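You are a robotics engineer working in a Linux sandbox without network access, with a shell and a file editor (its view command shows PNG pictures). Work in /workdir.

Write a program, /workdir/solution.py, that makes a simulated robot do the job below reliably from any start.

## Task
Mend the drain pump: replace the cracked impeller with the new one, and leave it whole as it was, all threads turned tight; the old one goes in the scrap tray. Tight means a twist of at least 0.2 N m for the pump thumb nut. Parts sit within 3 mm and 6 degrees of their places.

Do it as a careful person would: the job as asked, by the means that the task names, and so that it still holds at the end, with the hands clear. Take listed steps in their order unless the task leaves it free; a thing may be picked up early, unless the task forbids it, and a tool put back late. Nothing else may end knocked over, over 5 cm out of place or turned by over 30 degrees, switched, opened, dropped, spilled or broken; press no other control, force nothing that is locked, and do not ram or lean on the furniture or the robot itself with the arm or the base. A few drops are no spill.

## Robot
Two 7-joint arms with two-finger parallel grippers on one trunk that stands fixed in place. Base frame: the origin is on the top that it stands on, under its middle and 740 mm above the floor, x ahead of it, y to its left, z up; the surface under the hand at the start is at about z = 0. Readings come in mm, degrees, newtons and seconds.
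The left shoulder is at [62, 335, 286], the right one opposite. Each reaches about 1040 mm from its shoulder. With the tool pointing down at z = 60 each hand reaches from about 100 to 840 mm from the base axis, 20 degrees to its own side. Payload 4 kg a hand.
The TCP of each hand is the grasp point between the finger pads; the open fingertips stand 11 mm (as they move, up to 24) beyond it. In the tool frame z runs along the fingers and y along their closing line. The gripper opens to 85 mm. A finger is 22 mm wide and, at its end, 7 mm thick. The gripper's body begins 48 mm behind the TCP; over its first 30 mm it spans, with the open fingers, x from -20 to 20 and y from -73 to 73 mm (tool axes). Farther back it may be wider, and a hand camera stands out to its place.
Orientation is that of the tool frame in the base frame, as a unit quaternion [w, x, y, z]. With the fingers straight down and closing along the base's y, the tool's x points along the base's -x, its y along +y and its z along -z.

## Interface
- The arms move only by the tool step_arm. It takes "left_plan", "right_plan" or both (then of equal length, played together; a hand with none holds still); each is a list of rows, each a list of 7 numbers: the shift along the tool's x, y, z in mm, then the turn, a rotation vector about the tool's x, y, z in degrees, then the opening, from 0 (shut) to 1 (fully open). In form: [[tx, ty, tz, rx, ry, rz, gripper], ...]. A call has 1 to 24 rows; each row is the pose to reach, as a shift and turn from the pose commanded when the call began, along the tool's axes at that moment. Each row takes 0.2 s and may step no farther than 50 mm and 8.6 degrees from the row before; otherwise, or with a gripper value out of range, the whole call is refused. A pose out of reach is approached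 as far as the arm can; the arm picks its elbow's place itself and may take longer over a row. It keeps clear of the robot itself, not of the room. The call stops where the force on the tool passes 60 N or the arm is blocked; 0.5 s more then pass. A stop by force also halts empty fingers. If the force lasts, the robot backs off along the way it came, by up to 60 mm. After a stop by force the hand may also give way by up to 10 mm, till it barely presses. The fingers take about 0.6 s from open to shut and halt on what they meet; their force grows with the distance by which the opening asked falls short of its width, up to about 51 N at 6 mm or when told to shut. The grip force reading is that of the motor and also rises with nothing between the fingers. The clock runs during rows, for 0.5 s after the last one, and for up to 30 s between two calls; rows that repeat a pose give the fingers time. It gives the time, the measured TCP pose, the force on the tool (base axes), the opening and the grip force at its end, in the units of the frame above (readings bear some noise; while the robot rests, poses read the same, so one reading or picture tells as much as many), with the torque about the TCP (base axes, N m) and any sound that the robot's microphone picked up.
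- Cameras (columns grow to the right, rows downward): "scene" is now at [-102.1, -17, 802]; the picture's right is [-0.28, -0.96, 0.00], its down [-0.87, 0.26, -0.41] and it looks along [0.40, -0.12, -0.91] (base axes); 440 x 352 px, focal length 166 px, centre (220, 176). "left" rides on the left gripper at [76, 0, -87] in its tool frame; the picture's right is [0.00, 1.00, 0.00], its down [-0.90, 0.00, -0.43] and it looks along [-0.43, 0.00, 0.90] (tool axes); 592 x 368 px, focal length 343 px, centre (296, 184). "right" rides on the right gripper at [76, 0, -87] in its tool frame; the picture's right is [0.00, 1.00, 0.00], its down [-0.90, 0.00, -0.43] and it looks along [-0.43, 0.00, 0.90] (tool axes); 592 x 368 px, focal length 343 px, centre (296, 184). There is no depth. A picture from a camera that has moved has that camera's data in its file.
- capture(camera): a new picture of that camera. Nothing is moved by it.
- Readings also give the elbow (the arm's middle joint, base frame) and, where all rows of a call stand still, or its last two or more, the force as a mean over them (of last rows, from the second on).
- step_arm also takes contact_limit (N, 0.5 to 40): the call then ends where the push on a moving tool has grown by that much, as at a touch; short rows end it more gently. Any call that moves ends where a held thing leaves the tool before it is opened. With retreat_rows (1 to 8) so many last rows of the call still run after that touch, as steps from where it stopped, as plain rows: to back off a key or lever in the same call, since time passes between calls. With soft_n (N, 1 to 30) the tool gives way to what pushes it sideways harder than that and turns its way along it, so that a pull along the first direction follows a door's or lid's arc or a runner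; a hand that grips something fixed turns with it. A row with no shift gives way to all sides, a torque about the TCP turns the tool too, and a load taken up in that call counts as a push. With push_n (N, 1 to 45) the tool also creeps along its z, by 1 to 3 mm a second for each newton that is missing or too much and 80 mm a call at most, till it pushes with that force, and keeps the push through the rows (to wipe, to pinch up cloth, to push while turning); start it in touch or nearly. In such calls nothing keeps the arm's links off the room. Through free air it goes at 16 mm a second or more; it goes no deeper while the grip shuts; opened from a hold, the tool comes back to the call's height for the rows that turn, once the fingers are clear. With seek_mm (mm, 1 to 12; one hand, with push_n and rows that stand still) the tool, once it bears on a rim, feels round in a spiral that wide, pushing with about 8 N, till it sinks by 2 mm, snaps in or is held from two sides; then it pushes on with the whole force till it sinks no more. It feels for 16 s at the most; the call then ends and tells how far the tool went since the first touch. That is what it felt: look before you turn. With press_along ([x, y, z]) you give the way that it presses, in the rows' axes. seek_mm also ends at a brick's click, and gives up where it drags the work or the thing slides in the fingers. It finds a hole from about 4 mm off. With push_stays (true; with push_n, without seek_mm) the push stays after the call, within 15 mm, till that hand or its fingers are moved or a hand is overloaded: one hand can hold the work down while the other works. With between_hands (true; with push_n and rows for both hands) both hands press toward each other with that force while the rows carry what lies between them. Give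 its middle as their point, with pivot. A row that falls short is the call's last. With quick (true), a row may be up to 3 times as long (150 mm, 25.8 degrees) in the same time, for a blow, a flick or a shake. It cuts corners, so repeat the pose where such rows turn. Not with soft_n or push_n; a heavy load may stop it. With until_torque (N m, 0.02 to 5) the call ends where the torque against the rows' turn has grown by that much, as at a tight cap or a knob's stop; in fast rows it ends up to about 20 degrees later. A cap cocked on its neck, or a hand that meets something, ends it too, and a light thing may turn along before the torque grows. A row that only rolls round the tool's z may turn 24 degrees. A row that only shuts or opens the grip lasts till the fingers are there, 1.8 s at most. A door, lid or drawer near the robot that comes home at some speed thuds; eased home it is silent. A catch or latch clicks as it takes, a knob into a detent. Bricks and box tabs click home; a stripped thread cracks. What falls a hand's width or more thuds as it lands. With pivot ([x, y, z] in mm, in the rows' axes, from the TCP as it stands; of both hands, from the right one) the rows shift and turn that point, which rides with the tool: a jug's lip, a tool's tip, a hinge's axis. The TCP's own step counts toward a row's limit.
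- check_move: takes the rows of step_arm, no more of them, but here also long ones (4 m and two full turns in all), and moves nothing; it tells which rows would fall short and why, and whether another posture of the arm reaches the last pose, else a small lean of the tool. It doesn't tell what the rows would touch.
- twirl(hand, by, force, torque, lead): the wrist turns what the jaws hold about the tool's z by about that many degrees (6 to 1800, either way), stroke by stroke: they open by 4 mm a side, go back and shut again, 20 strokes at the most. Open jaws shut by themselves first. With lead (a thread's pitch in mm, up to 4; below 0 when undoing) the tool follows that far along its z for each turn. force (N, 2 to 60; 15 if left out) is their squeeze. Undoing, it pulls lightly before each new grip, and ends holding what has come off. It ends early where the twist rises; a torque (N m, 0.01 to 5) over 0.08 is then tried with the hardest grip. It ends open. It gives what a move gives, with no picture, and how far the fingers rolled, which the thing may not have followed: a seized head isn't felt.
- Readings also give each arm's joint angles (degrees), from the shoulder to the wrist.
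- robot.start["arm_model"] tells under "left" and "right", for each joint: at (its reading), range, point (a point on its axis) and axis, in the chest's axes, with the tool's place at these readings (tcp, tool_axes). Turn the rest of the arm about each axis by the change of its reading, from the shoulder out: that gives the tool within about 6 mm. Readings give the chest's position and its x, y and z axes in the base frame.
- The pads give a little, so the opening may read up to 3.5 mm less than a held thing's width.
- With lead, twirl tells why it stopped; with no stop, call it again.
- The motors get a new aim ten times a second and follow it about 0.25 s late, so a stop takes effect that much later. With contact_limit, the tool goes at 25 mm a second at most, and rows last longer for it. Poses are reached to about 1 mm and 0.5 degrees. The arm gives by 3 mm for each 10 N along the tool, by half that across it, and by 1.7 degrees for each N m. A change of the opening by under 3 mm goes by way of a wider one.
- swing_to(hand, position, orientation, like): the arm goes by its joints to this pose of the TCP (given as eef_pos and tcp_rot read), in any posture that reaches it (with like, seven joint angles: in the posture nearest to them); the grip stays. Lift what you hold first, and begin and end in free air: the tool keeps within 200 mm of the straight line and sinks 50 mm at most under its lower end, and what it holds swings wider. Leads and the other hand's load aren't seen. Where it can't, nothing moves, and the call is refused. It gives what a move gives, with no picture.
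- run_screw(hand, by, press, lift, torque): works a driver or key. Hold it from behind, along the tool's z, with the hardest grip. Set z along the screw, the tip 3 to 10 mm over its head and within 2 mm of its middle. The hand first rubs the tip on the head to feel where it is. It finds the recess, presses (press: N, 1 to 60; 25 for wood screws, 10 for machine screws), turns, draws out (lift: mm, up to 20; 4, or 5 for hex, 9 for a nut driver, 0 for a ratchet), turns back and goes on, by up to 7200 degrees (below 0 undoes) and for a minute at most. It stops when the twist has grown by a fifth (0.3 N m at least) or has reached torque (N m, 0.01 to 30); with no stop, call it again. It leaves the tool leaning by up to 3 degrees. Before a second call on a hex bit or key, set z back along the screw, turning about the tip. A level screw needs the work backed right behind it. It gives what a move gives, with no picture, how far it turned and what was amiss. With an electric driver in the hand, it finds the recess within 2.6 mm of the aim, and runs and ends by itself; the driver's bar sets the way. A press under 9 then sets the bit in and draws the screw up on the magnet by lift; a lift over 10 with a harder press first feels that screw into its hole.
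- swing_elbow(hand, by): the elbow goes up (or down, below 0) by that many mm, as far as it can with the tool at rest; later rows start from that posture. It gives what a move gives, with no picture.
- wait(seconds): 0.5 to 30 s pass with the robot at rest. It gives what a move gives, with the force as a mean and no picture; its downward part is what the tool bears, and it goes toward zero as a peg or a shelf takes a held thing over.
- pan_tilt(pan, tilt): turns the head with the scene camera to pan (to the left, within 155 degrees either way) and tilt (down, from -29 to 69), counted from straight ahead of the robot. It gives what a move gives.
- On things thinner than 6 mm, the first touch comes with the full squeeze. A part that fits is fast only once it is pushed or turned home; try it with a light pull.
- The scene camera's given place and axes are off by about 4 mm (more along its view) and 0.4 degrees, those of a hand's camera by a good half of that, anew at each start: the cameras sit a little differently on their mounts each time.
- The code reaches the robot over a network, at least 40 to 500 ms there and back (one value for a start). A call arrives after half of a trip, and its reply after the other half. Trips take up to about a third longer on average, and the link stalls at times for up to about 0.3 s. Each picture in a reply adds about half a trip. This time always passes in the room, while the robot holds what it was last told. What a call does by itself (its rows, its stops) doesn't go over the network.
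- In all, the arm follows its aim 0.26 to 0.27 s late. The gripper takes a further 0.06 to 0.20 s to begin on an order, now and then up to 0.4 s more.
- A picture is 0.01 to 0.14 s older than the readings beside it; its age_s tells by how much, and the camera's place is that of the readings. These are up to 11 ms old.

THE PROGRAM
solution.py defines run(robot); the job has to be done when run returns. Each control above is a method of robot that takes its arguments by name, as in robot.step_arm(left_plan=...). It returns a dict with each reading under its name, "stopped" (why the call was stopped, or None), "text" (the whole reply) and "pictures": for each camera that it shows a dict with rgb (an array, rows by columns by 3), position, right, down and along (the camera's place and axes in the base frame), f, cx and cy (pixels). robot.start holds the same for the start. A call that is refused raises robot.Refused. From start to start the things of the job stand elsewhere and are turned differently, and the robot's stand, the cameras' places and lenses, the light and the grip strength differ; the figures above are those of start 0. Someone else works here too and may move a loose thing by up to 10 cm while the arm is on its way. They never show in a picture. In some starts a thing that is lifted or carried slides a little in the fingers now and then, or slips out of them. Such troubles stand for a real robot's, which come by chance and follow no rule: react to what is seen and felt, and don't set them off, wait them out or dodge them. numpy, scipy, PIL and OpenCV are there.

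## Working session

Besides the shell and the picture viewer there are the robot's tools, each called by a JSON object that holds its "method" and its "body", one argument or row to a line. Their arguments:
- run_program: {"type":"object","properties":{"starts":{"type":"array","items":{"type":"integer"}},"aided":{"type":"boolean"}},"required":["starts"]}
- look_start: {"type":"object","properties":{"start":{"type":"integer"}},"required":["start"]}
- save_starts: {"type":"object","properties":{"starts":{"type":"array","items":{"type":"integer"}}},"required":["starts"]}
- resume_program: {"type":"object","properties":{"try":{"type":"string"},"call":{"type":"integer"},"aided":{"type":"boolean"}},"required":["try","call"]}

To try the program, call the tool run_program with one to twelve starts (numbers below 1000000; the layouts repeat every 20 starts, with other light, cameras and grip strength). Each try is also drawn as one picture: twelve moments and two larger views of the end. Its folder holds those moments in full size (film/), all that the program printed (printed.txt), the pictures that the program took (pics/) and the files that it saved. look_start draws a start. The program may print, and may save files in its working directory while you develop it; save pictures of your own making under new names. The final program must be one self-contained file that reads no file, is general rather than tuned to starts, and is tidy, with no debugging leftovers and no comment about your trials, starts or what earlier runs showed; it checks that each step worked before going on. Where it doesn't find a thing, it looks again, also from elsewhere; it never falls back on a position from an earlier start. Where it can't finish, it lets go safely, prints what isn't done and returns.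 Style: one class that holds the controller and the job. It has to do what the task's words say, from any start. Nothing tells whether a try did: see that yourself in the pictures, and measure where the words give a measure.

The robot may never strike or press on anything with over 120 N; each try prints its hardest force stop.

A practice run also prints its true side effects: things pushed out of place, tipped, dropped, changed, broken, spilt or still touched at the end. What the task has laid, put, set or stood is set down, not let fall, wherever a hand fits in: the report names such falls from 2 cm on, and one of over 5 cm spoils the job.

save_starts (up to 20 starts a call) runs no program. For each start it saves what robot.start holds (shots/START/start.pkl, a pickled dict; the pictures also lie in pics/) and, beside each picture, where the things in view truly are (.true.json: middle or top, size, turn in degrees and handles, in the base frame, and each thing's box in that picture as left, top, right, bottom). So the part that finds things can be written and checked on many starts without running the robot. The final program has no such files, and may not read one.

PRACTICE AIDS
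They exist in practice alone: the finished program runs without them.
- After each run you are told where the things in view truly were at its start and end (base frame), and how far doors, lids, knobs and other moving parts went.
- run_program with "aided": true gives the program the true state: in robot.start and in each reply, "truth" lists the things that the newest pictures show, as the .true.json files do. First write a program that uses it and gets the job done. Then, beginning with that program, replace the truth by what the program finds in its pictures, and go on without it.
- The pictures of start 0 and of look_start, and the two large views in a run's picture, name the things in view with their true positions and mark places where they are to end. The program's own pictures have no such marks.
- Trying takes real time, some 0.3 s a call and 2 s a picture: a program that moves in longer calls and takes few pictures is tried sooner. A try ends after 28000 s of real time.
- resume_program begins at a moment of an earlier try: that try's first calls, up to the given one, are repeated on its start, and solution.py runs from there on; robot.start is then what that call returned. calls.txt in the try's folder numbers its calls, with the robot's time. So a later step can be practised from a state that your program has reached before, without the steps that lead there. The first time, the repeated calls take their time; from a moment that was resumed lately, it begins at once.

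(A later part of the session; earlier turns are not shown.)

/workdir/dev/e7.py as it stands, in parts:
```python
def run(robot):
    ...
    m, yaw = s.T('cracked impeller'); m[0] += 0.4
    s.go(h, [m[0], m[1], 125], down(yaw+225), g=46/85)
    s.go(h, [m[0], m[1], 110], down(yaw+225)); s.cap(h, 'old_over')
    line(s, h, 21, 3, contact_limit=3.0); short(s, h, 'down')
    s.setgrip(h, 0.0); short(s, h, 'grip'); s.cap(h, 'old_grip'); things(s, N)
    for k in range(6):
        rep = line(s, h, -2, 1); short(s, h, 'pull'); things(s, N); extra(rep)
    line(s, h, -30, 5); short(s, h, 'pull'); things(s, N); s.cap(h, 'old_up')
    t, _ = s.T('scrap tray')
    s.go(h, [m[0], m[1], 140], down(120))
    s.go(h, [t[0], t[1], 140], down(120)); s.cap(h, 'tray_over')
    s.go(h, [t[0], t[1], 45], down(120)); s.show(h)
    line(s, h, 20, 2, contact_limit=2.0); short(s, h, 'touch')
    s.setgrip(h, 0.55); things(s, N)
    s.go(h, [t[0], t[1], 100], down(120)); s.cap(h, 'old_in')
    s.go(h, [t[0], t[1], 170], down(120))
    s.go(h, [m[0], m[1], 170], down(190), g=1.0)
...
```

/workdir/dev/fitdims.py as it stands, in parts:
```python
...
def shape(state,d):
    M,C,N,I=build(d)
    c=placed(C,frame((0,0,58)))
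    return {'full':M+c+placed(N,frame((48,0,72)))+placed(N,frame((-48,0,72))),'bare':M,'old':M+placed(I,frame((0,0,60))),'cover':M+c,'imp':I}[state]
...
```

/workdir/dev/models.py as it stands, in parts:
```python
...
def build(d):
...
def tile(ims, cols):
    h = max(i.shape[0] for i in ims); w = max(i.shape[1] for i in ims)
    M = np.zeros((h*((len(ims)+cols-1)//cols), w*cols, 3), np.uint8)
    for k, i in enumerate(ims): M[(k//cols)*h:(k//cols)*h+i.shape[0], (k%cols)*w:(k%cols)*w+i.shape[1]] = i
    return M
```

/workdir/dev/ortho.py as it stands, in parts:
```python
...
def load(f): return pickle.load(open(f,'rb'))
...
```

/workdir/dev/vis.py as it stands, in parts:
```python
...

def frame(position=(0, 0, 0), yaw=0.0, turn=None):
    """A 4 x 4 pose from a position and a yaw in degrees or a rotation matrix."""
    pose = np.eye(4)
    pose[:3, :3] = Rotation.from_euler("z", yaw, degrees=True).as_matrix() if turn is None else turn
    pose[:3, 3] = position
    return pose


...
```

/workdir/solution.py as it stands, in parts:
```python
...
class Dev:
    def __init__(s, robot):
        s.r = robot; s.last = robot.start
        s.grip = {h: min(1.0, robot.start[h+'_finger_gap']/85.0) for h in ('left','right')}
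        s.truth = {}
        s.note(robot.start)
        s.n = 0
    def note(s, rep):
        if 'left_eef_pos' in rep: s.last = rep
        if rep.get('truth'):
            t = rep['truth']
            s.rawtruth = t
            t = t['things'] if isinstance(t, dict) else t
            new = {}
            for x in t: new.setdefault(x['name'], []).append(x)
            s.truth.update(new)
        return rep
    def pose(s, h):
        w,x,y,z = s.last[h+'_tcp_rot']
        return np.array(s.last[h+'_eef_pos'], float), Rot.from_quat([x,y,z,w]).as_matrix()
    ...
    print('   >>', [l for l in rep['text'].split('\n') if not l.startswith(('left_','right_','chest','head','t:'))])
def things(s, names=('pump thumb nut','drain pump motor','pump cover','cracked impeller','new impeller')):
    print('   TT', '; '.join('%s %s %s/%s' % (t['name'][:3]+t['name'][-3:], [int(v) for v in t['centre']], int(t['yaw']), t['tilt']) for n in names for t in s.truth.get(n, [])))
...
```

```bash
mkdir -p /workdir/src && cd /workdir && cat > src/vision.py <<'E'
"""Mends the drain pump: swaps the cracked impeller for the new one and closes the pump again.

Things are found by their colour and then measured by fitting the edges of their shapes to the
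pictures of the hand cameras. Lengths are in mm, angles in degrees, poses are 4 x 4 matrices.
"""
import itertools
import math

import cv2
import numpy as np
from scipy.spatial.transform import Rotation


# Poses

def frame(position=(0, 0, 0), yaw=0.0, turn=None):
    """The pose at a position with a yaw or a rotation matrix."""
    pose = np.eye(4)
    pose[:3, :3] = Rotation.from_euler("z", yaw, degrees=True).as_matrix() if turn is None else turn
    pose[:3, 3] = position
    return pose


def twist(six):
    """The pose given by a shift and a rotation vector."""
    return frame(six[:3], turn=Rotation.from_rotvec(six[3:], degrees=True).as_matrix())


def untwist(pose):
    return np.concatenate([pose[:3, 3], Rotation.from_matrix(pose[:3, :3]).as_rotvec(degrees=True)])


def tool_down(position, yaw, tilt=0.0):
    """A tool that points down; a positive tilt swings it about its closing line, camera upward."""
    return frame(position, yaw) @ twist([0, 0, 0, 0, 180 + tilt, 0])


def raised(pose, by):
    return frame((0, 0, by)) @ pose


def apply(pose, points):
    return np.asarray(points, float) @ pose[:3, :3].T + pose[:3, 3]


def yaw_of(pose):
    return math.degrees(math.atan2(-pose[0, 1], pose[1, 1]))


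def lean_of(pose):
    return math.degrees(math.acos(np.clip(pose[2, 2], -1, 1)))


def apart(a, b):
    """The level distance between two poses."""
    return math.dist(a[:2, 3], b[:2, 3])


def wrap(angle):
    return (angle + 180) % 360 - 180


# Shapes, as lists of solids

def lathe(profile, bore=0.0, at=np.eye(4)):
    return {"at": at, "profile": np.array(profile, float), "bore": bore}


def block(low, high, at=np.eye(4)):
    return {"at": at, "low": np.array(low, float), "high": np.array(high, float)}


def outline(corners, at=np.eye(4)):
    return {"at": at, "corners": np.array(corners, float)}


def placed(shape, pose):
    return [dict(solid, at=pose @ solid["at"]) for solid in shape]


def inside(shape, points, grow=0.0):
    hit = np.zeros(points.shape[:-1], bool)
    for solid in shape:
        p = apply(np.linalg.inv(solid["at"]), points.reshape(-1, 3)).reshape(points.shape)
        if "low" in solid:
            hit |= ((p > solid["low"] - grow) & (p < solid["high"] + grow)).all(-1)
        elif "profile" in solid:
            radii, heights = solid["profile"].T
            level = (p[..., 2] > heights[0] - grow) & (p[..., 2] < heights[-1] + grow)
            r, z = np.hypot(p[level, 0], p[level, 1]), p[level, 2]
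            hollow = solid["bore"] - grow if solid["bore"] else 0
            hit[level] |= (r < np.interp(z, heights, radii) + grow) & (r >= hollow)
    return hit


def solid_edges(solid, eye, spacing):
    """Points on the edges and outlines of a solid, each with the edge's direction, in its own frame."""
    runs = []

    def line(a, b):
        a, b = np.array(a, float), np.array(b, float)
        count = int(math.dist(a, b) / spacing)
        if count >= 2:
            points = a + np.outer((np.arange(count) + 0.5) / count, b - a)
            runs.append(np.hstack([points, np.tile((b - a) / math.dist(a, b), (count, 1))]))

    def circle(r, z):
        a = np.linspace(0, 2 * np.pi, max(14, int(2 * np.pi * r / spacing)), endpoint=False)
        runs.append(np.stack([r * np.cos(a), r * np.sin(a), 0 * a + z, -np.sin(a), np.cos(a), 0 * a], 1))

    if "corners" in solid:
        for a, b in zip(solid["corners"], np.roll(solid["corners"], 1, 0)):
            line(a, b)
    elif "low" in solid:
        for corner in np.ndindex(2, 2, 2):
            a = np.where(corner, solid["high"], solid["low"])
            for axis in np.eye(3, dtype=bool):
                line(a, np.where(axis, solid["high"], a))
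    else:
        profile = solid["profile"]
        for r, z in profile:
            circle(r, z)
        if solid["bore"]:
            circle(solid["bore"], profile[0, 1])
            circle(solid["bore"], profile[-1, 1])
        away, bearing = math.hypot(eye[0], eye[1]), math.atan2(eye[1], eye[0])
        for (r, z), (r2, z2) in zip(profile, profile[1:]):
            if r == r2 and away > 1.5 * r:
                for a in bearing + np.array([-1, 1]) * math.acos(r / away):
                    line((r * math.cos(a), r * math.sin(a), z), (r * math.cos(a), r * math.sin(a), z2))
    return np.concatenate(runs)


def visible_edges(shape, view, spacing=2.0):
    """The edge points of a placed shape that neither it nor anything known in the view hides."""
    eye = view["pose"][:3, 3]
    edges = [solid_edges(solid, apply(np.linalg.inv(solid["at"]), eye), spacing) for solid in shape]
    points = np.concatenate([apply(solid["at"], e[:, :3]) for solid, e in zip(shape, edges)])
    tangents = np.concatenate([e[:, 3:] @ solid["at"][:3, :3].T for solid, e in zip(shape, edges)])
    for solids, steps in ((shape, np.arange(0.6, 6, 0.8)), (shape, np.arange(6, 90, 2.0)),
                          (view["cover"], np.arange(2, 330, 3.0))):
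        rays = eye - points
        rays /= np.linalg.norm(rays, axis=1, keepdims=True)
        seen = ~inside(solids, points[:, None] + rays[:, None] * steps[:, None], -0.1).any(1)
        points, tangents = points[seen], tangents[seen]
    return points, tangents


# Pictures

def make_view(picture, mount=np.eye(4), cover=()):
    """A picture with its camera's pose, corrected by mount; cover is what is known to stand before it."""
    axes = Rotation.from_matrix(np.stack([picture[k] for k in ("right", "down", "along")], 1)).as_matrix()
    rgb = cv2.GaussianBlur(np.asarray(picture["rgb"], np.float32), (0, 0), 0.6)
    return {"pose": frame(picture["position"], turn=axes) @ mount, "f": picture["f"], "cover": list(cover),
            "centre": np.array([picture["cx"], picture["cy"]]) - 0.5, "rgb": rgb, "tone": 16 * np.sqrt(rgb + 8)}


def pixels(view, points):
    p = apply(np.linalg.inv(view["pose"]), points.reshape(-1, 3)).reshape(points.shape)
    return view["centre"] + view["f"] * p[..., :2] / np.maximum(p[..., 2:], 1.0)


def sample(image, uv):
    uv = uv.astype(np.float32)
    return cv2.remap(image, uv[..., 0], uv[..., 1], cv2.INTER_LINEAR, borderMode=cv2.BORDER_REPLICATE)


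def framed(view, uv):
    return ((uv > 3) & (uv < np.array(view["rgb"].shape[1::-1]) - 4)).all(-1)


CELL = 3.0
GRID = np.stack(np.meshgrid(np.arange(-60, 720, CELL), np.arange(-720, 720, CELL), indexing="ij"), -1)


def colour_maps(view, height):
    """Where each colour shows on the level grid at the given height."""
    uv = pixels(view, np.dstack([GRID, np.full(GRID.shape[:2], height)]))
    red, green, blue = np.log(sample(view["rgb"], uv) + 6).transpose(2, 0, 1)
    a, b = red - green, green - blue
    wood = (a > 0.25) & (abs(a - b) < 0.4)
    seen = framed(view, uv)
    light = green - np.median(green[wood & seen] if (wood & seen).any() else green)
    grey = (abs(a) < 0.25) & (abs(b) < 0.32)
    maps = {"wood": wood, "grey": grey, "white": grey & (light > 0.6), "red": a - b > 0.5,
            "yellow": (b > 0.55) & (a < 0.3), "brown": (a > 0.25) & (b - a > 0.25), "seen": seen}
    return {colour: mask & seen for colour, mask in maps.items()}


def disc(radius):
    return cv2.getStructuringElement(cv2.MORPH_ELLIPSE, (2 * round(radius / CELL) + 1,) * 2)


def patches(mask, radius, allowed, count=3):
    """The middles of the patches of a mask that best match a free-standing disc of that radius."""
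    inner, outer = (cv2.filter2D(mask.astype(np.float32), -1, disc(r) / disc(r).sum()) for r in (radius, 2 * radius))
    merit = (inner - (4 * outer - inner) / 3) * allowed
    for _ in range(count):
        best = np.unravel_index(merit.argmax(), merit.shape)
        if merit[best] < 0.2:
            return
        yield GRID[best]
        merit[np.linalg.norm(GRID - GRID[best], axis=-1) < 2 * radius] = 0


def edge_maps(view, slack):
    """For eight directions, how clear an edge across it lies within slack pixels of each pixel."""
    dx, dy = (cv2.Sobel(view["tone"], -1, *d) / 8 for d in ((1, 0), (0, 1)))
    slopes = np.stack([np.linalg.norm(dx * math.cos(a) + dy * math.sin(a), axis=2) for a in np.arange(8) * np.pi / 8])
    steepest = slopes.max(0) + 1e-3
    maps = np.clip((steepest - 3) / 14, 0, 1) * (slopes / steepest) ** 8
    near = np.ones((2 * slack - 1,) * 2)
    return np.stack([cv2.GaussianBlur(cv2.dilate(m, near), (0, 0), 0.5 * slack) for m in maps])


def scan(shape, view, poses, shifts, slack, count=3):
    """Of the given poses under the given shifts, those few whose edges best meet the picture's."""
    maps, found = edge_maps(view, slack), []
    for pose in poses:
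        points, tangents = visible_edges(placed(shape, pose), view, 3.5)
        if len(points) < 12:
            continue
        along = pixels(view, points + tangents) - pixels(view, points)
        across = np.round(np.arctan2(along[:, 0], -along[:, 1]) * 8 / np.pi).astype(int) % 8
        uv = np.round(pixels(view, points + shifts[:, None])).astype(int)
        shown = framed(view, uv)
        merit = (maps[across, uv[..., 1] * shown, uv[..., 0] * shown] * shown).mean(1)
        found.append((merit.max(), frame(shifts[merit.argmax()]) @ pose))
    return [pose for _, pose in sorted(found, key=lambda item: -item[0])[:count]]


def edge_offsets(view, uv, normal, reach):
    """How far along its normal each point is from an edge in the picture, and how clear that edge is."""
    offsets = np.arange(-reach - 1, reach + 1.01, 0.5)
    probe = uv[:, None] + normal[:, None] * offsets[:, None]
    along = (normal[:, ::-1] * [1, -1])[:, None]
    profile = sum(sample(view["tone"], probe + k * along) for k in (-1, 0, 1)) / 3
    slope = np.linalg.norm(profile[:, 2:] - profile[:, :-2], axis=2) / math.sqrt(3)
    left, mid, right, offsets = slope[:, :-2], slope[:, 1:-1], slope[:, 2:], offsets[2:-2]
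    merit = np.where((mid >= left) & (mid > right), np.sqrt(mid) * np.exp(-(offsets / reach) ** 2), 0)
    best = np.arange(len(uv)), merit.argmax(1)
    bend = np.minimum(left[best] - 2 * mid[best] + right[best], -1e-6)
    offset = offsets[best[1]] + 0.25 * np.clip((left[best] - right[best]) / bend, -1, 1)
    return offset, np.clip((mid[best] - 2) / 8, 0, 1) * (merit[best] > 0) * framed(view, uv)


def refine(shape, pose, views, play, pivot=None, mount_play=(0,) * 6, reaches=(5, 4, 3, 2, 2)):
    """Fits a shape's edges to the views by least squares.

    The pose may give by about play along and about the axes of pivot, and the camera on its mount by
    mount_play. Gives the share of edges that were met, the pose and the change of the mount.
    """
    pivot = frame(pose[:3, 3]) if pivot is None else pivot
    spread = np.concatenate([play, mount_play])
    free, x = np.flatnonzero(spread), np.zeros(12)

    def motion(values):
        return pivot @ twist(values[:6]) @ np.linalg.inv(pivot)

    def project(values, view, points):
        return pixels(dict(view, pose=view["pose"] @ twist(values[6:])), apply(motion(values), points))

    edges = [visible_edges(placed(shape, pose), view) for view in views]
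    if min(len(points) for points, _ in edges) < 20:
        return 0.0, pose, np.eye(4)
    for reach in reaches:
        rows, misses, met = [np.diag(1 / spread[free])], [-x[free] / spread[free]], []
        for view, (points, tangents) in zip(views, edges):
            uv = project(x, view, points)
            normal = (project(x, view, points + 0.2 * tangents) - uv)[:, ::-1] * [1, -1]
            normal /= np.linalg.norm(normal, axis=1, keepdims=True) + 1e-9
            offset, clarity = edge_offsets(view, uv, normal, reach)
            weight = np.sqrt(clarity / (1 + (4 * offset / reach) ** 2))
            slopes = [((project(x + step, view, points) - uv) * normal).sum(1) * 1e3 for step in np.eye(12)[free] / 1e3]
            rows.append(np.stack(slopes, 1) * weight[:, None])
            misses.append(offset * weight)
            met.append((clarity * np.exp(-offset ** 2)).sum() / max(framed(view, uv).sum(), 0.7 * len(uv)))
        x[free] += np.linalg.lstsq(np.vstack(rows), np.concatenate(misses), rcond=None)[0]
    return min(met), motion(x) @ pose, twist(x[6:])


# The things of the job, each with its origin in the middle of its foot

def square(half, height):
    return outline([(half, half, height), (-half, half, height), (-half, -half, height), (half, -half, height)])


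STUDS = (-48, 48)
MOTOR = [block((-59.7, -45, 0), (59.7, 45, 5.5)), block((-59.3, -39.5, 53.7), (59.3, 31.4, 58)),
         lathe([(7.4, 58), (7.4, 60)]), lathe([(3, 60), (3, 75.4)]),
         outline([(-5.1, -34.2, 58), (-19.4, -29.9, 58), (-19.4, -38.8, 58)]),
         *(lathe([(3, 58), (3, 80), (1.85, 84)], at=frame((x, 0, 0))) for x in STUDS)]
COVER = [lathe([(27.6, 0), (27.6, 23.8), (24.5, 26.8)]), lathe([(13, 26.8), (13, 48)], 9.8),
         lathe([(9.1, 15), (9.1, 57.8)], 6.3, twist([8, 0, 12.8, 90, 0, 0])),
         block((24, -6.8, 0), (42, 6.8, 8.9)), block((-42, -6.8, 0), (-24, 6.8, 8.9)),
         *(lathe([(9, 0), (9, 14)], 3.9, frame((x, 0, 0))) for x in STUDS)]
NUT = [lathe([(7.9, 0), (5.9, 4.4), (5.9, 14.8), (12.9, 14.81), (12.9, 24)], 3.1)]
IMPELLER = [lathe([(20, 0), (20, 3.1)]), lathe([(7, 3.1), (7, 18)], 3.3),
            *(block((6.5, -1.25, 3.1), (20, 1.25, 17), frame(yaw=a)) for a in range(0, 360, 90))]
TRAY = [square(65, 13), square(61, 13)]
E
cat > dev/t1.py <<'E'
import sys,glob,time,pickle; sys.path.insert(0,'src')
from vision import *
np.set_printoptions(precision=2,suppress=True,linewidth=200)
PUMP=MOTOR+placed(COVER,frame((0,0,58)))+placed(NUT,frame((-48,0,72)))+placed(NUT,frame((48,0,72)))
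def fingers(gap):
    tip=np.interp(gap,(25,38,47,64,85),(24,22.8,21.4,18,11))
    return [b for s in (0,180) for b in (block((-12,gap/2,tip-40),(12,gap/2+9,tip+.5),frame(yaw=s)),block((-20,gap/2+2,-60),(20,75,tip-36),frame(yaw=s)))]
fs=[f for f in sorted(glob.glob('runs/003_start0/pump*.pkl')+glob.glob('runs/004_start0/pump*.pkl')+glob.glob('runs/004_start0/side*.pkl'))]
D=[pickle.load(open(f,'rb')) for f in fs]
T=[frame(d['pose'][0],turn=d['pose'][1]) for d in D]
V=[make_view(d['pic'],cover=placed(fingers(85),t)) for d,t in zip(D,T)]
mm=twist(np.mean([untwist(np.linalg.inv(t)@v['pose']) for t,v in zip(T,V)],0))
for mode in (0,.5,1):
    W=[dict(v,pose=v['pose']@twist(mode*untwist(np.linalg.inv(v['pose'])@t@mm))) for v,t in zip(V,T)]
    t0=time.time()
    s,p,m=refine(PUMP,frame((253,8,0),-86),W,(9,9,0,0,0,9),mount_play=(2.5,2.5,3,.3,.3,.3),reaches=(8,7,6,5,4,3,2,2))
    print(mode,s,untwist(p),untwist(m),time.time()-t0)
    R=[]
    for w in W:
        s,q,_=refine(PUMP,p,[dict(w,pose=w['pose']@m)],(9,9,0,0,0,9)); R.append([s,*(untwist(q)-untwist(p))[[0,1,5]]])
    R=np.array(R); print(R.T, R.std(0))
E
python dev/t1.py
```

```text
0 0.6377915246704278 [253.41   8.35   0.     0.     0.   -86.39] [ 0.56  0.33  3.79  0.23 -0.17  0.42] 0.7090177536010742
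[[ 0.75  0.71  0.77  0.7   0.71  0.73  0.73  0.69  0.72  0.66]
 [ 0.34  0.01 -0.06  0.05  0.1  -0.25 -0.04 -0.05 -0.09  0.12]
 [-0.03  0.04  0.03  0.03  0.09 -0.06 -0.03 -0.02 -0.07 -0.  ]
 [-0.02  0.05  0.07 -0.02 -0.   -0.01  0.02  0.04  0.04 -0.11]] [0.03 0.15 0.05 0.05]
0.5 0.659692126959368 [253.22   8.19   0.     0.     0.   -86.1 ] [ 0.03  0.46  3.76  0.27 -0.02  0.17] 0.7255535125732422
[[ 0.75  0.72  0.78  0.71  0.71  0.73  0.73  0.7   0.72  0.66]
 [ 0.33  0.04 -0.07 -0.03  0.09 -0.12  0.02 -0.01 -0.11  0.  ]
 [-0.14 -0.05  0.06  0.06  0.08 -0.02 -0.02 -0.04  0.02  0.04]
 [-0.02  0.05  0.01 -0.02 -0.09  0.08 -0.02  0.06  0.04 -0.02]] [0.03 0.12 0.06 0.05]
1 0.6367568298779775 [253.03   8.04   0.     0.     0.   -85.78] [-0.53  0.58  3.73  0.32  0.14 -0.12] 0.7034599781036377
[[ 0.74  0.71  0.78  0.72  0.71  0.73  0.73  0.7   0.71  0.65]
 [ 0.31  0.06 -0.1  -0.11  0.08 -0.01  0.06  0.03 -0.15 -0.11]
 [-0.26 -0.14  0.08  0.09  0.08  0.01 -0.01 -0.06  0.09  0.07]
 [-0.03  0.04 -0.04 -0.02 -0.17  0.17 -0.07  0.09  0.04  0.06]] [0.03 0.13 0.11 0.09]
```

```bash
cd /workdir && cat > dev/ov.py <<'E'
import cv2, numpy as np
def draw(S, view, shape, box=None, s=3, g=1.3):
    pts,_=S.visible_edges(shape,view,1.5)
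    im = (255*(np.clip(view['rgb'][:, :, ::-1],0,255)/255.)**(1/g)).astype(np.uint8)
    uv = S.pixels(view, pts)
    if box is None:
        lo = np.maximum(uv.min(0)-8, 0).astype(int); hi = np.minimum(uv.max(0)+8, im.shape[1::-1]).astype(int)
    else: lo, hi = np.array(box[:2]), np.array(box[2:])
    im = cv2.resize(im[lo[1]:hi[1], lo[0]:hi[0]], None, fx=s, fy=s, interpolation=cv2.INTER_CUBIC)
    for i, q in enumerate((uv-lo+0.5)*s-0.5):
        cv2.circle(im, tuple(int(round(v)) for v in q), 1, (0, 0, 255), -1)
    return im
def tile(ims, cols):
    h = max(i.shape[0] for i in ims); w = max(i.shape[1] for i in ims)
    M = np.zeros((h*((len(ims)+cols-1)//cols), w*cols, 3), np.uint8)
    for k, i in enumerate(ims): M[(k//cols)*h:(k//cols)*h+i.shape[0], (k%cols)*w:(k%cols)*w+i.shape[1]] = i
    return M
E
cat > dev/t2.py <<'E'
import sys,glob,time,pickle; sys.path[:0]=['src','dev']
from vision import *
import vision as S, ov
np.set_printoptions(precision=2,suppress=True,linewidth=200)
m=twist([0.1,0.45,3.76,0.27,-0.03,0.2])
def load(f):
    d=pickle.load(open(f,'rb')); return make_view(d['pic'],m)
V=[load(f) for f in sorted(glob.glob('runs/003_start0/pump*.pkl')+glob.glob('runs/004_start0/pump*.pkl')+glob.glob('runs/004_start0/side*.pkl'))]
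P=frame((253.22,8.19,58),-86.1)
s,p,_=refine(COVER,P,V,(1,1,1,0,0,1)); print(s,untwist(p))
ims=[]
for v in (V[-1],V[1]):
    c=pixels(v,apply(P,[[0,0,42]]))[0].astype(int)
    ims.append(ov.draw(S,v,placed(COVER,p),box=(c[0]-45,c[1]-45,c[0]+45,c[1]+45),s=6))
W=[load(f) for f in sorted(glob.glob('runs/004_start0/imp*.pkl'))]
s,q,_=refine(IMPELLER,frame((291.5,319.2,0),56.3),W,(3,3,3,0,0,3)); print(s,untwist(q))
for w in W[:4]: ims.append(ov.draw(S,w,placed(IMPELLER,q),s=5))
cv2.imwrite('pics/m1.png',ov.tile(ims,3))
for vz in (15,15.5,16,16.5,17,17.5,18):
    sh=IMPELLER[:2]+[block((6.5, -1.25, 3.1), (20, 1.25, vz), frame(yaw=a)) for a in range(0, 360, 90)]
    s,q,_=refine(sh,frame((291.5,319.2,0),56.3),W,(3,3,3,0,0,3)); print(vz,s,untwist(q))
def sc(sh):
    return np.mean([refine(sh,p,[v],(0.001,0,0,0,0,0),reaches=(2,))[0] for v in V])
for rb in (13.5,14,14.5):
  for z0,z1 in ((44,47),(45,47),(44,48),(45,48),(43,46),(44,46)):
    for rt in (13,):
        prof=[(13,26.8),(13,z0),(rb,z0+.01),(rb,z1)]+([(rt,z1+.01),(rt,48)] if z1<48 else [])
        print(rb,z0,z1,rt,round(sc([lathe(prof,9.8)]),3))
print(sc([COVER[1]]))
E
python dev/t2.py
```

```text
0.532533484287051 [253.37   8.33  58.33   0.     0.   -86.23]
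0.6220178366810545 [291.54 319.19   0.31   0.     0.    56.48]
15 0.6999985606776785 [291.54 319.2    0.43   0.     0.    56.5 ]
15.5 0.7135990946699868 [291.53 319.19   0.3    0.     0.    56.49]
16 0.6720951321923199 [291.53 319.19   0.24   0.     0.    56.48]
16.5 0.6358104105847885 [291.53 319.19   0.27   0.     0.    56.47]
17 0.6220178366810545 [291.54 319.19   0.31   0.     0.    56.48]
17.5 0.614732357981041 [291.54 319.19   0.35   0.     0.    56.48]
18 0.6109354098314855 [291.54 319.2    0.38   0.     0.    56.48]
13.5 44 47 13 0.497
13.5 45 47 13 0.49
13.5 44 48 13 0.536
13.5 45 48 13 0.524
13.5 43 46 13 0.476
13.5 44 46 13 0.485
14 44 47 13 0.533
14 45 47 13 0.552
14 44 48 13 0.481
14 45 48 13 0.511
14 43 46 13 0.515
14 44 46 13 0.526
14.5 44 47 13 0.471
14.5 45 47 13 0.48
14.5 44 48 13 0.412
14.5 45 48 13 0.428
14.5 43 46 13 0.487
14.5 44 46 13 0.485
0.6030220932896363
```

View /workdir/pics/m1.png

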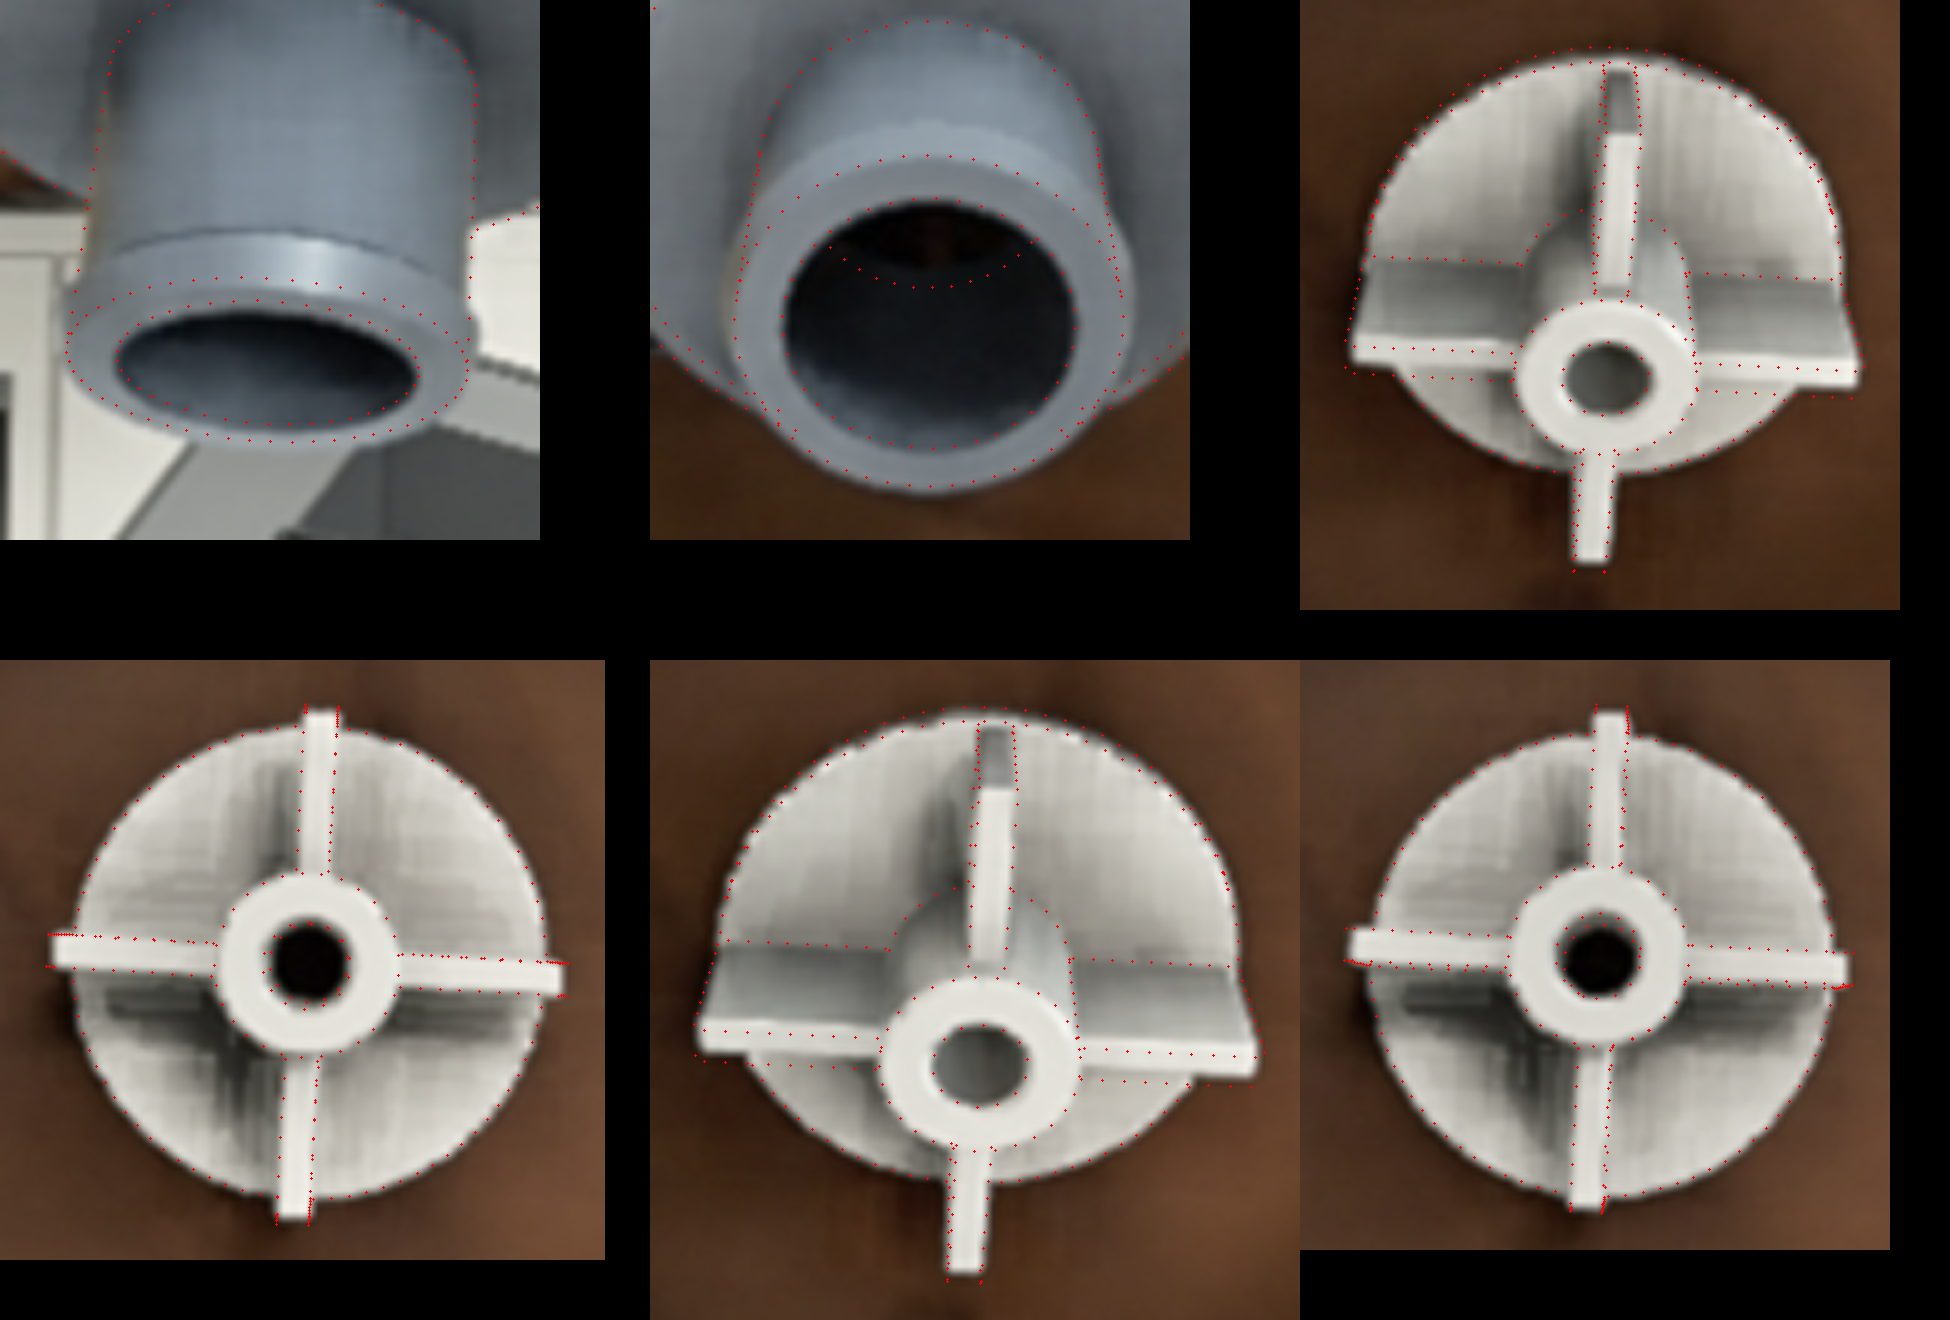

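```bash
cd /workdir && sed -i 's/(20, 1.25, 17)/(20, 1.25, 15.4)/' src/vision.py && cat > dev/t3.py <<'E'
exec(open('dev/t2.py').read().split('ims=[]')[0])
def sc(sh):
    return np.mean([refine(sh,P,[v],(0.001,0,0,0,0,0),reaches=(2,))[0] for v in V])
for rb in (13.8,14.1,14.4):
  for z0 in (43.5,44,44.5,45):
    print(rb,z0,[round(sc([lathe([(13,26.8),(13,z0),(rb,z0+.01),(rt,zt)],9.8)]),3) for rt in (12.7,13) for zt in (48,48.5,49)])
for dz in (-.5,0,.5,1): print('body',dz,sc(placed(COVER[:1],frame((0,0,dz)))),'ear',sc(placed(COVER[-2:],frame((0,0,dz)))),'nut',sc(placed(NUT,frame((48,0,14+dz)))+placed(NUT,frame((-48,0,14+dz)))))
E
python dev/t3.py
```

```text
0.532533484287051 [253.37   8.33  58.33   0.     0.   -86.23]
13.8 43.5 [np.float64(0.458), np.float64(0.498), np.float64(0.528), np.float64(0.504), np.float64(0.567), np.float64(0.586)]
13.8 44 [np.float64(0.463), np.float64(0.504), np.float64(0.534), np.float64(0.508), np.float64(0.573), np.float64(0.59)]
13.8 44.5 [np.float64(0.474), np.float64(0.513), np.float64(0.545), np.float64(0.519), np.float64(0.583), np.float64(0.601)]
13.8 45 [np.float64(0.485), np.float64(0.527), np.float64(0.557), np.float64(0.532), np.float64(0.597), np.float64(0.614)]
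14.1 43.5 [np.float64(0.453), np.float64(0.493), np.float64(0.524), np.float64(0.498), np.float64(0.563), np.float64(0.58)]
14.1 44 [np.float64(0.455), np.float64(0.496), np.float64(0.525), np.float64(0.501), np.float64(0.567), np.float64(0.585)]
14.1 44.5 [np.float64(0.462), np.float64(0.503), np.float64(0.535), np.float64(0.509), np.float64(0.576), np.float64(0.593)]
14.1 45 [np.float64(0.477), np.float64(0.52), np.float64(0.552), np.float64(0.526), np.float64(0.589), np.float64(0.607)]
14.4 43.5 [np.float64(0.437), np.float64(0.477), np.float64(0.506), np.float64(0.481), np.float64(0.545), np.float64(0.562)]
14.4 44 [np.float64(0.436), np.float64(0.475), np.float64(0.507), np.float64(0.482), np.float64(0.544), np.float64(0.561)]
14.4 44.5 [np.float64(0.434), np.float64(0.475), np.float64(0.506), np.float64(0.48), np.float64(0.545), np.float64(0.562)]
14.4 45 [np.float64(0.437), np.float64(0.479), np.float64(0.51), np.float64(0.483), np.float64(0.547), np.float64(0.566)]
body -0.5 0.5763152050674056 ear 0.276736021176875 nut 0.7005316703779579
body 0 0.6125961317713665 ear 0.2854790490262406 nut 0.7124047582424478
body 0.5 0.5925137407299121 ear 0.293420507889461 nut 0.6079469107971553
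body 1 0.5225854719302003 ear 0.28738272906050566 nut 0.4932249653858495
```

```bash
cd /workdir && python - <<'E'
s=open('src/vision.py').read()
s=s.replace("lathe([(13, 26.8), (13, 48)], 9.8),\n","\n         lathe([(13, 26.8), (13, 45), (13.9, 45.01), (13, 48.8)], 9.8),\n").replace("(24.5, 26.8)]), \n","(24.5, 26.8)]),\n")
open('src/vision.py','w').write(s)
E
cat > src/job.py <<'E'

# colour, radius, level: the patch that it makes in a picture and the height of that patch
# period: the turn after which it looks the same; room: the radius that it and the hand round it need
# grip, yaws: where the TCP holds it; width, opening: the gap of the fingers on it and round it
# seat: its place on the pump; entry: how far it slides down to that place
A_NUT = {"shape": NUT, "colour": "yellow", "radius": 13, "level": 20, "period": 30, "room": 40, "top": 24,
         "grip": 32.5, "yaws": range(0, 360, 30), "width": 25.6, "opening": 40, "entry": 6}
AN_IMPELLER = {"shape": IMPELLER, "radius": 20, "level": 10, "period": 90, "room": 45, "top": 18,
               "grip": 29.5, "yaws": range(45, 360, 90), "width": 24.7, "opening": 36, "entry": 15.4,
               "seat": frame((0, 0, 60))}
THINGS = {
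    "pump": {"shape": MOTOR, "colour": "grey", "radius": 52, "level": 45, "period": 360, "room": 110},
    "scrap tray": {"shape": TRAY, "colour": "red", "radius": 68, "level": 8, "period": 90, "room": 90},
    "cover": {"shape": COVER, "colour": "grey", "radius": 32, "level": 22, "period": 360, "room": 70, "top": 49,
              "grip": 54, "yaws": (90, 270), "width": 26.5, "opening": 44, "entry": 26, "seat": frame((0, 0, 58))},
    "cracked impeller": dict(AN_IMPELLER, colour="brown"),
    "new impeller": dict(AN_IMPELLER, colour="white"),
    "first nut": dict(A_NUT, seat=frame((STUDS[0], 0, 72))),
    "second nut": dict(A_NUT, seat=frame((STUDS[1], 0, 72))),
}
NUTS = ("first nut", "second nut")
PITCH = 1.0
THREAD = 6.0
TURNING_HEIGHT = 111.0
TRAY_FLOOR = 4.0
CLEAR_HEIGHT = 130.0


# The robot

SIDES = {"left": 1, "right": -1}
UPPER_ARM, FOREARM, HAND = 421.0, 314.0, 310.0
NEAREST, FARTHEST = 285.0, 715.0
FULL_GAP = 85.0


def fingertip(gap):
    return float(np.interp(gap, (25, 38, 47, 64, 85), (24, 22.8, 21.4, 18, 11)))


def fingers(gap):
    """The fingers and their links in the tool frame."""
    tip = fingertip(gap)
    finger = [block((-11.5, gap / 2, tip - 40), (11.5, gap / 2 + 8, tip + 0.5)),
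              block((-20, gap / 2 + 2, -60), (20, gap / 2 + 32, tip - 36))]
    return finger + placed(finger, frame(yaw=180))


def hand_points(gap):
    """Points all over the hand, its camera and its wrist, in the tool frame."""
    rest = [block((-20, -60, -80), (20, 60, -48)), block((40, -45, -125), (100, 45, -72)),
            block((-45, -45, -310), (45, 45, -100))]
    return np.concatenate([apply(b["at"], list(itertools.product(*np.linspace(b["low"], b["high"], 4).T)))
                           for b in fingers(gap) + rest])


class PumpRepair:
    """The controller and the job. One hand works at a time, while the other waits high up."""

    def __init__(self, robot):
        self.robot = robot
        self.readings = dict(robot.start)
        chest = frame(robot.start["chest position"], turn=np.transpose(robot.start["chest axes"]))
        self.shoulder = {hand: apply(chest, robot.start["arm_model"][hand]["point"][1]) for hand in SIDES}
        self.opening = dict.fromkeys(SIDES, FULL_GAP)
        self.hand = "left"
        self.parked = set()
        self.mounts = {}
        self.free = self.bench = None
        self.loose = {}
        self.fitted = {name: THINGS[name]["seat"] for name in ("cracked impeller", "cover", *NUTS)}
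        self.held = self.hold = None

    # Moving

    @property
    def tool(self):
        w, x, y, z = self.readings[self.hand + "_tcp_rot"]
        return frame(self.readings[self.hand + "_eef_pos"], turn=Rotation.from_quat([x, y, z, w]).as_matrix())

    @property
    def gap(self):
        return self.readings[self.hand + "_finger_gap"]

    def call(self, control, **arguments):
        """Gives one order to the robot and tells why it stopped, if it did."""
        reply = control(**arguments)
        self.readings.update(reply)
        if self.held and self.gap < 0.5 * THINGS[self.held]["width"]:
            name = self.let_go_of_held()
            raise RuntimeError(f"the {name} slipped out of the fingers")
        return reply["stopped"]

    def play(self, rows, **guard):
        plan = [[*map(float, row), self.opening[self.hand] / FULL_GAP] for row in rows]
        return self.call(self.robot.step_arm, **{self.hand + "_plan": plan}, **guard)

    def grip(self, opening):
        self.opening[self.hand] = min(opening, FULL_GAP)
        self.play([np.zeros(6)])

    def wrist(self, hand, pose):
        return apply(pose, (0, 0, -HAND)) - self.shoulder[hand]

    def bearing(self, hand, pose):
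        x, y, _ = self.wrist(hand, pose)
        return math.degrees(math.atan2(y, x))

    def roll(self, hand, pose):
        """The last joint's turn from the middle of its range, where the camera faces the shoulder."""
        return wrap(yaw_of(pose) - self.bearing(hand, pose) - 180)

    def facing(self, position, roll=0.0, tilt=0.0):
        """The working hand's pose at a position with the given roll."""
        return tool_down(position, self.bearing(self.hand, tool_down(position, 0)) + 180 + roll, tilt)

    def strain(self, hand, pose):
        """How awkward a pose is for an arm: infinite where it, or the room just over it, is out of reach."""
        spans = [np.linalg.norm(self.wrist(hand, raised(pose, by))) for by in (0, 30)]
        roll, lean = abs(self.roll(hand, pose)), 180 - lean_of(pose)
        if min(spans) < NEAREST or max(spans) > FARTHEST or roll > min(150, spans[0] - 230):
            return math.inf
        return (roll / 120) ** 2 + ((spans[0] - 520) / 200) ** 4 + lean / 4

    def within_reach(self, pose):
        """The pose, shifted toward or away from the shoulder as far as the working arm needs it."""
        x, y, z = self.wrist(self.hand, pose)
        level = math.hypot(x, y)
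        limits = (math.sqrt(max(span ** 2 - z ** 2, 150 ** 2)) for span in (NEAREST, FARTHEST))
        return frame(np.array([x, y, 0]) * (np.clip(level, *limits) / level - 1)) @ pose

    def move(self, goal, step=40.0, **guard):
        """Goes straight to a pose, turning the way that the last joint allows; tells if it was stopped."""
        hand, start = self.hand, self.tool
        swing = self.roll(hand, goal) - self.roll(hand, start)
        swing += wrap(self.bearing(hand, goal) - self.bearing(hand, start))
        tilt = untwist(np.linalg.inv(frame(yaw=swing) @ start) @ goal) * [0, 0, 0, 1, 1, 1]
        shift = goal[:3, 3] - start[:3, 3]
        count = math.ceil(max(np.linalg.norm(shift) / step, (abs(swing) + np.linalg.norm(tilt)) / 7.5, 1))
        path = [frame(start[:3, 3] + share * shift, share * swing) @ frame(turn=start[:3, :3]) @ twist(share * tilt)
                for share in np.arange(1, count + 1) / count]
        for first in range(0, count, 22):
            leg, here = path[first:first + 22], np.linalg.inv(self.tool)
            stopped = self.play([untwist(here @ pose) for pose in leg], **guard)
            if stopped and guard:
                return True
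            if stopped or math.dist(self.tool[:3, 3], leg[-1][:3, 3]) > 8:
                raise RuntimeError(f"the {hand} hand did not get where it was sent ({stopped})")
        return False

    def settle(self, goal):
        """Takes out what is left of the error of a move."""
        for _ in range(3):
            error = untwist(np.linalg.inv(goal) @ self.tool)
            if math.hypot(*error[:2]) < 0.35 and abs(error[2]) < 0.8 and np.linalg.norm(error[3:]) < 0.7:
                return
            self.move(goal)

    def lower(self, goal, step=1.5, force=5.0):
        """Feels its way down to a pose and tells how far above it the tool came to rest."""
        self.move(goal, step, contact_limit=force)
        return self.tool[2, 3] - goal[2, 3]

    def clear_height(self):
        """The height of the TCP at which the fingers and what they hold pass over everything."""
        return CLEAR_HEIGHT + max(24, self.hold[2, 3] if self.held else 0)

    def rise(self):
        """Goes straight up out of what is round the fingers, and on to the clear height."""
        rest = self.clear_height() - self.tool[2, 3]
        if rest > 2:
            top = raised(self.tool, rest)
            if rest > 30 and apart(top, self.within_reach(top)) > 1:
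                self.move(raised(self.tool, 30), 15)
            self.move(self.within_reach(top), 25)

    def travel(self, goal):
        """Goes to a pose in free air by way of the clear height, and comes down to it with care."""
        over = self.within_reach(raised(goal, max(0, self.clear_height() - goal[2, 3])))
        goal = self.within_reach(goal)
        if self.hand in self.parked:
            self.swing(self.within_reach(raised(over, max(0, 260 - over[2, 3]))))
            self.parked.discard(self.hand)
        step = untwist(np.linalg.inv(self.tool) @ goal)
        if apart(self.tool, goal) > 12 or np.linalg.norm(step[3:]) > 15 or self.tool[2, 3] > over[2, 3] + 30:
            self.rise()
            self.move(over)
            self.lift_elbow()
        if goal[2, 3] < min(self.tool[2, 3], self.clear_height()) - 3:
            if self.lower(goal, 5, 8) > 4:
                raise RuntimeError("something is in the way of the hand")
        elif math.dist(self.tool[:3, 3], goal[:3, 3]) > 3:
            self.move(goal)

    def lift_elbow(self):
        """Brings an elbow that has swung out to the side, toward the walls, back up."""
        x, y, _ = self.wrist(self.hand, self.tool)
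        elbow = self.readings[self.hand + "_elbow"] - self.shoulder[self.hand]
        if abs(x * elbow[1] - y * elbow[0]) / math.hypot(x, y) > 150:
            self.call(self.robot.swing_elbow, hand=self.hand, by=150)

    def swing(self, goal):
        """Swings the working arm to a pose high over the table, with its elbow on top."""
        wrist, side = self.wrist(self.hand, goal), SIDES[self.hand]
        span = np.linalg.norm(wrist)
        shoulder = math.acos(wrist[2] / span) - math.acos((UPPER_ARM ** 2 + span ** 2 - FOREARM ** 2) / (2 * UPPER_ARM * span))
        elbow = math.acos((span ** 2 - UPPER_ARM ** 2 - FOREARM ** 2) / (2 * UPPER_ARM * FOREARM))
        shoulder, elbow = math.degrees(shoulder), math.degrees(elbow)
        like = [-side * self.bearing(self.hand, goal), shoulder, 0.0, elbow, 0.0, lean_of(goal) - shoulder - elbow,
                -side * self.roll(self.hand, goal)]
        turn = np.roll(Rotation.from_matrix(goal[:3, :3]).as_quat(), 1)
        if self.call(self.robot.swing_to, hand=self.hand, position=goal[:3, 3].tolist(), orientation=turn.tolist(), like=like):
            raise RuntimeError(f"the {self.hand} arm was stopped in its swing")

    def park(self, hand):
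        """Raises an arm out of the way of the other one and of the scene camera."""
        if hand not in self.parked:
            self.hand = hand
            self.rise()
            if self.tool[2, 3] < 370:
                self.move(self.within_reach(raised(self.tool, min(370 - self.tool[2, 3], 110))))
            self.swing(self.facing(self.shoulder[hand] + (265, -115 * SIDES[hand], 440), tilt=45))
            self.parked.add(hand)

    def use(self, hand):
        """Makes a hand the working one, with its camera ready to measure."""
        for other in SIDES.keys() - {hand}:
            self.park(other)
        self.hand = hand
        if hand not in self.mounts:
            self.calibrate()

    def best_hand(self, position):
        return min(SIDES, key=lambda hand: abs(np.linalg.norm(self.wrist(hand, tool_down(position, 0))) - 520))

    # Seeing

    def where(self, name):
        if name in self.fitted:
            return self.loose["pump"] @ self.fitted[name]
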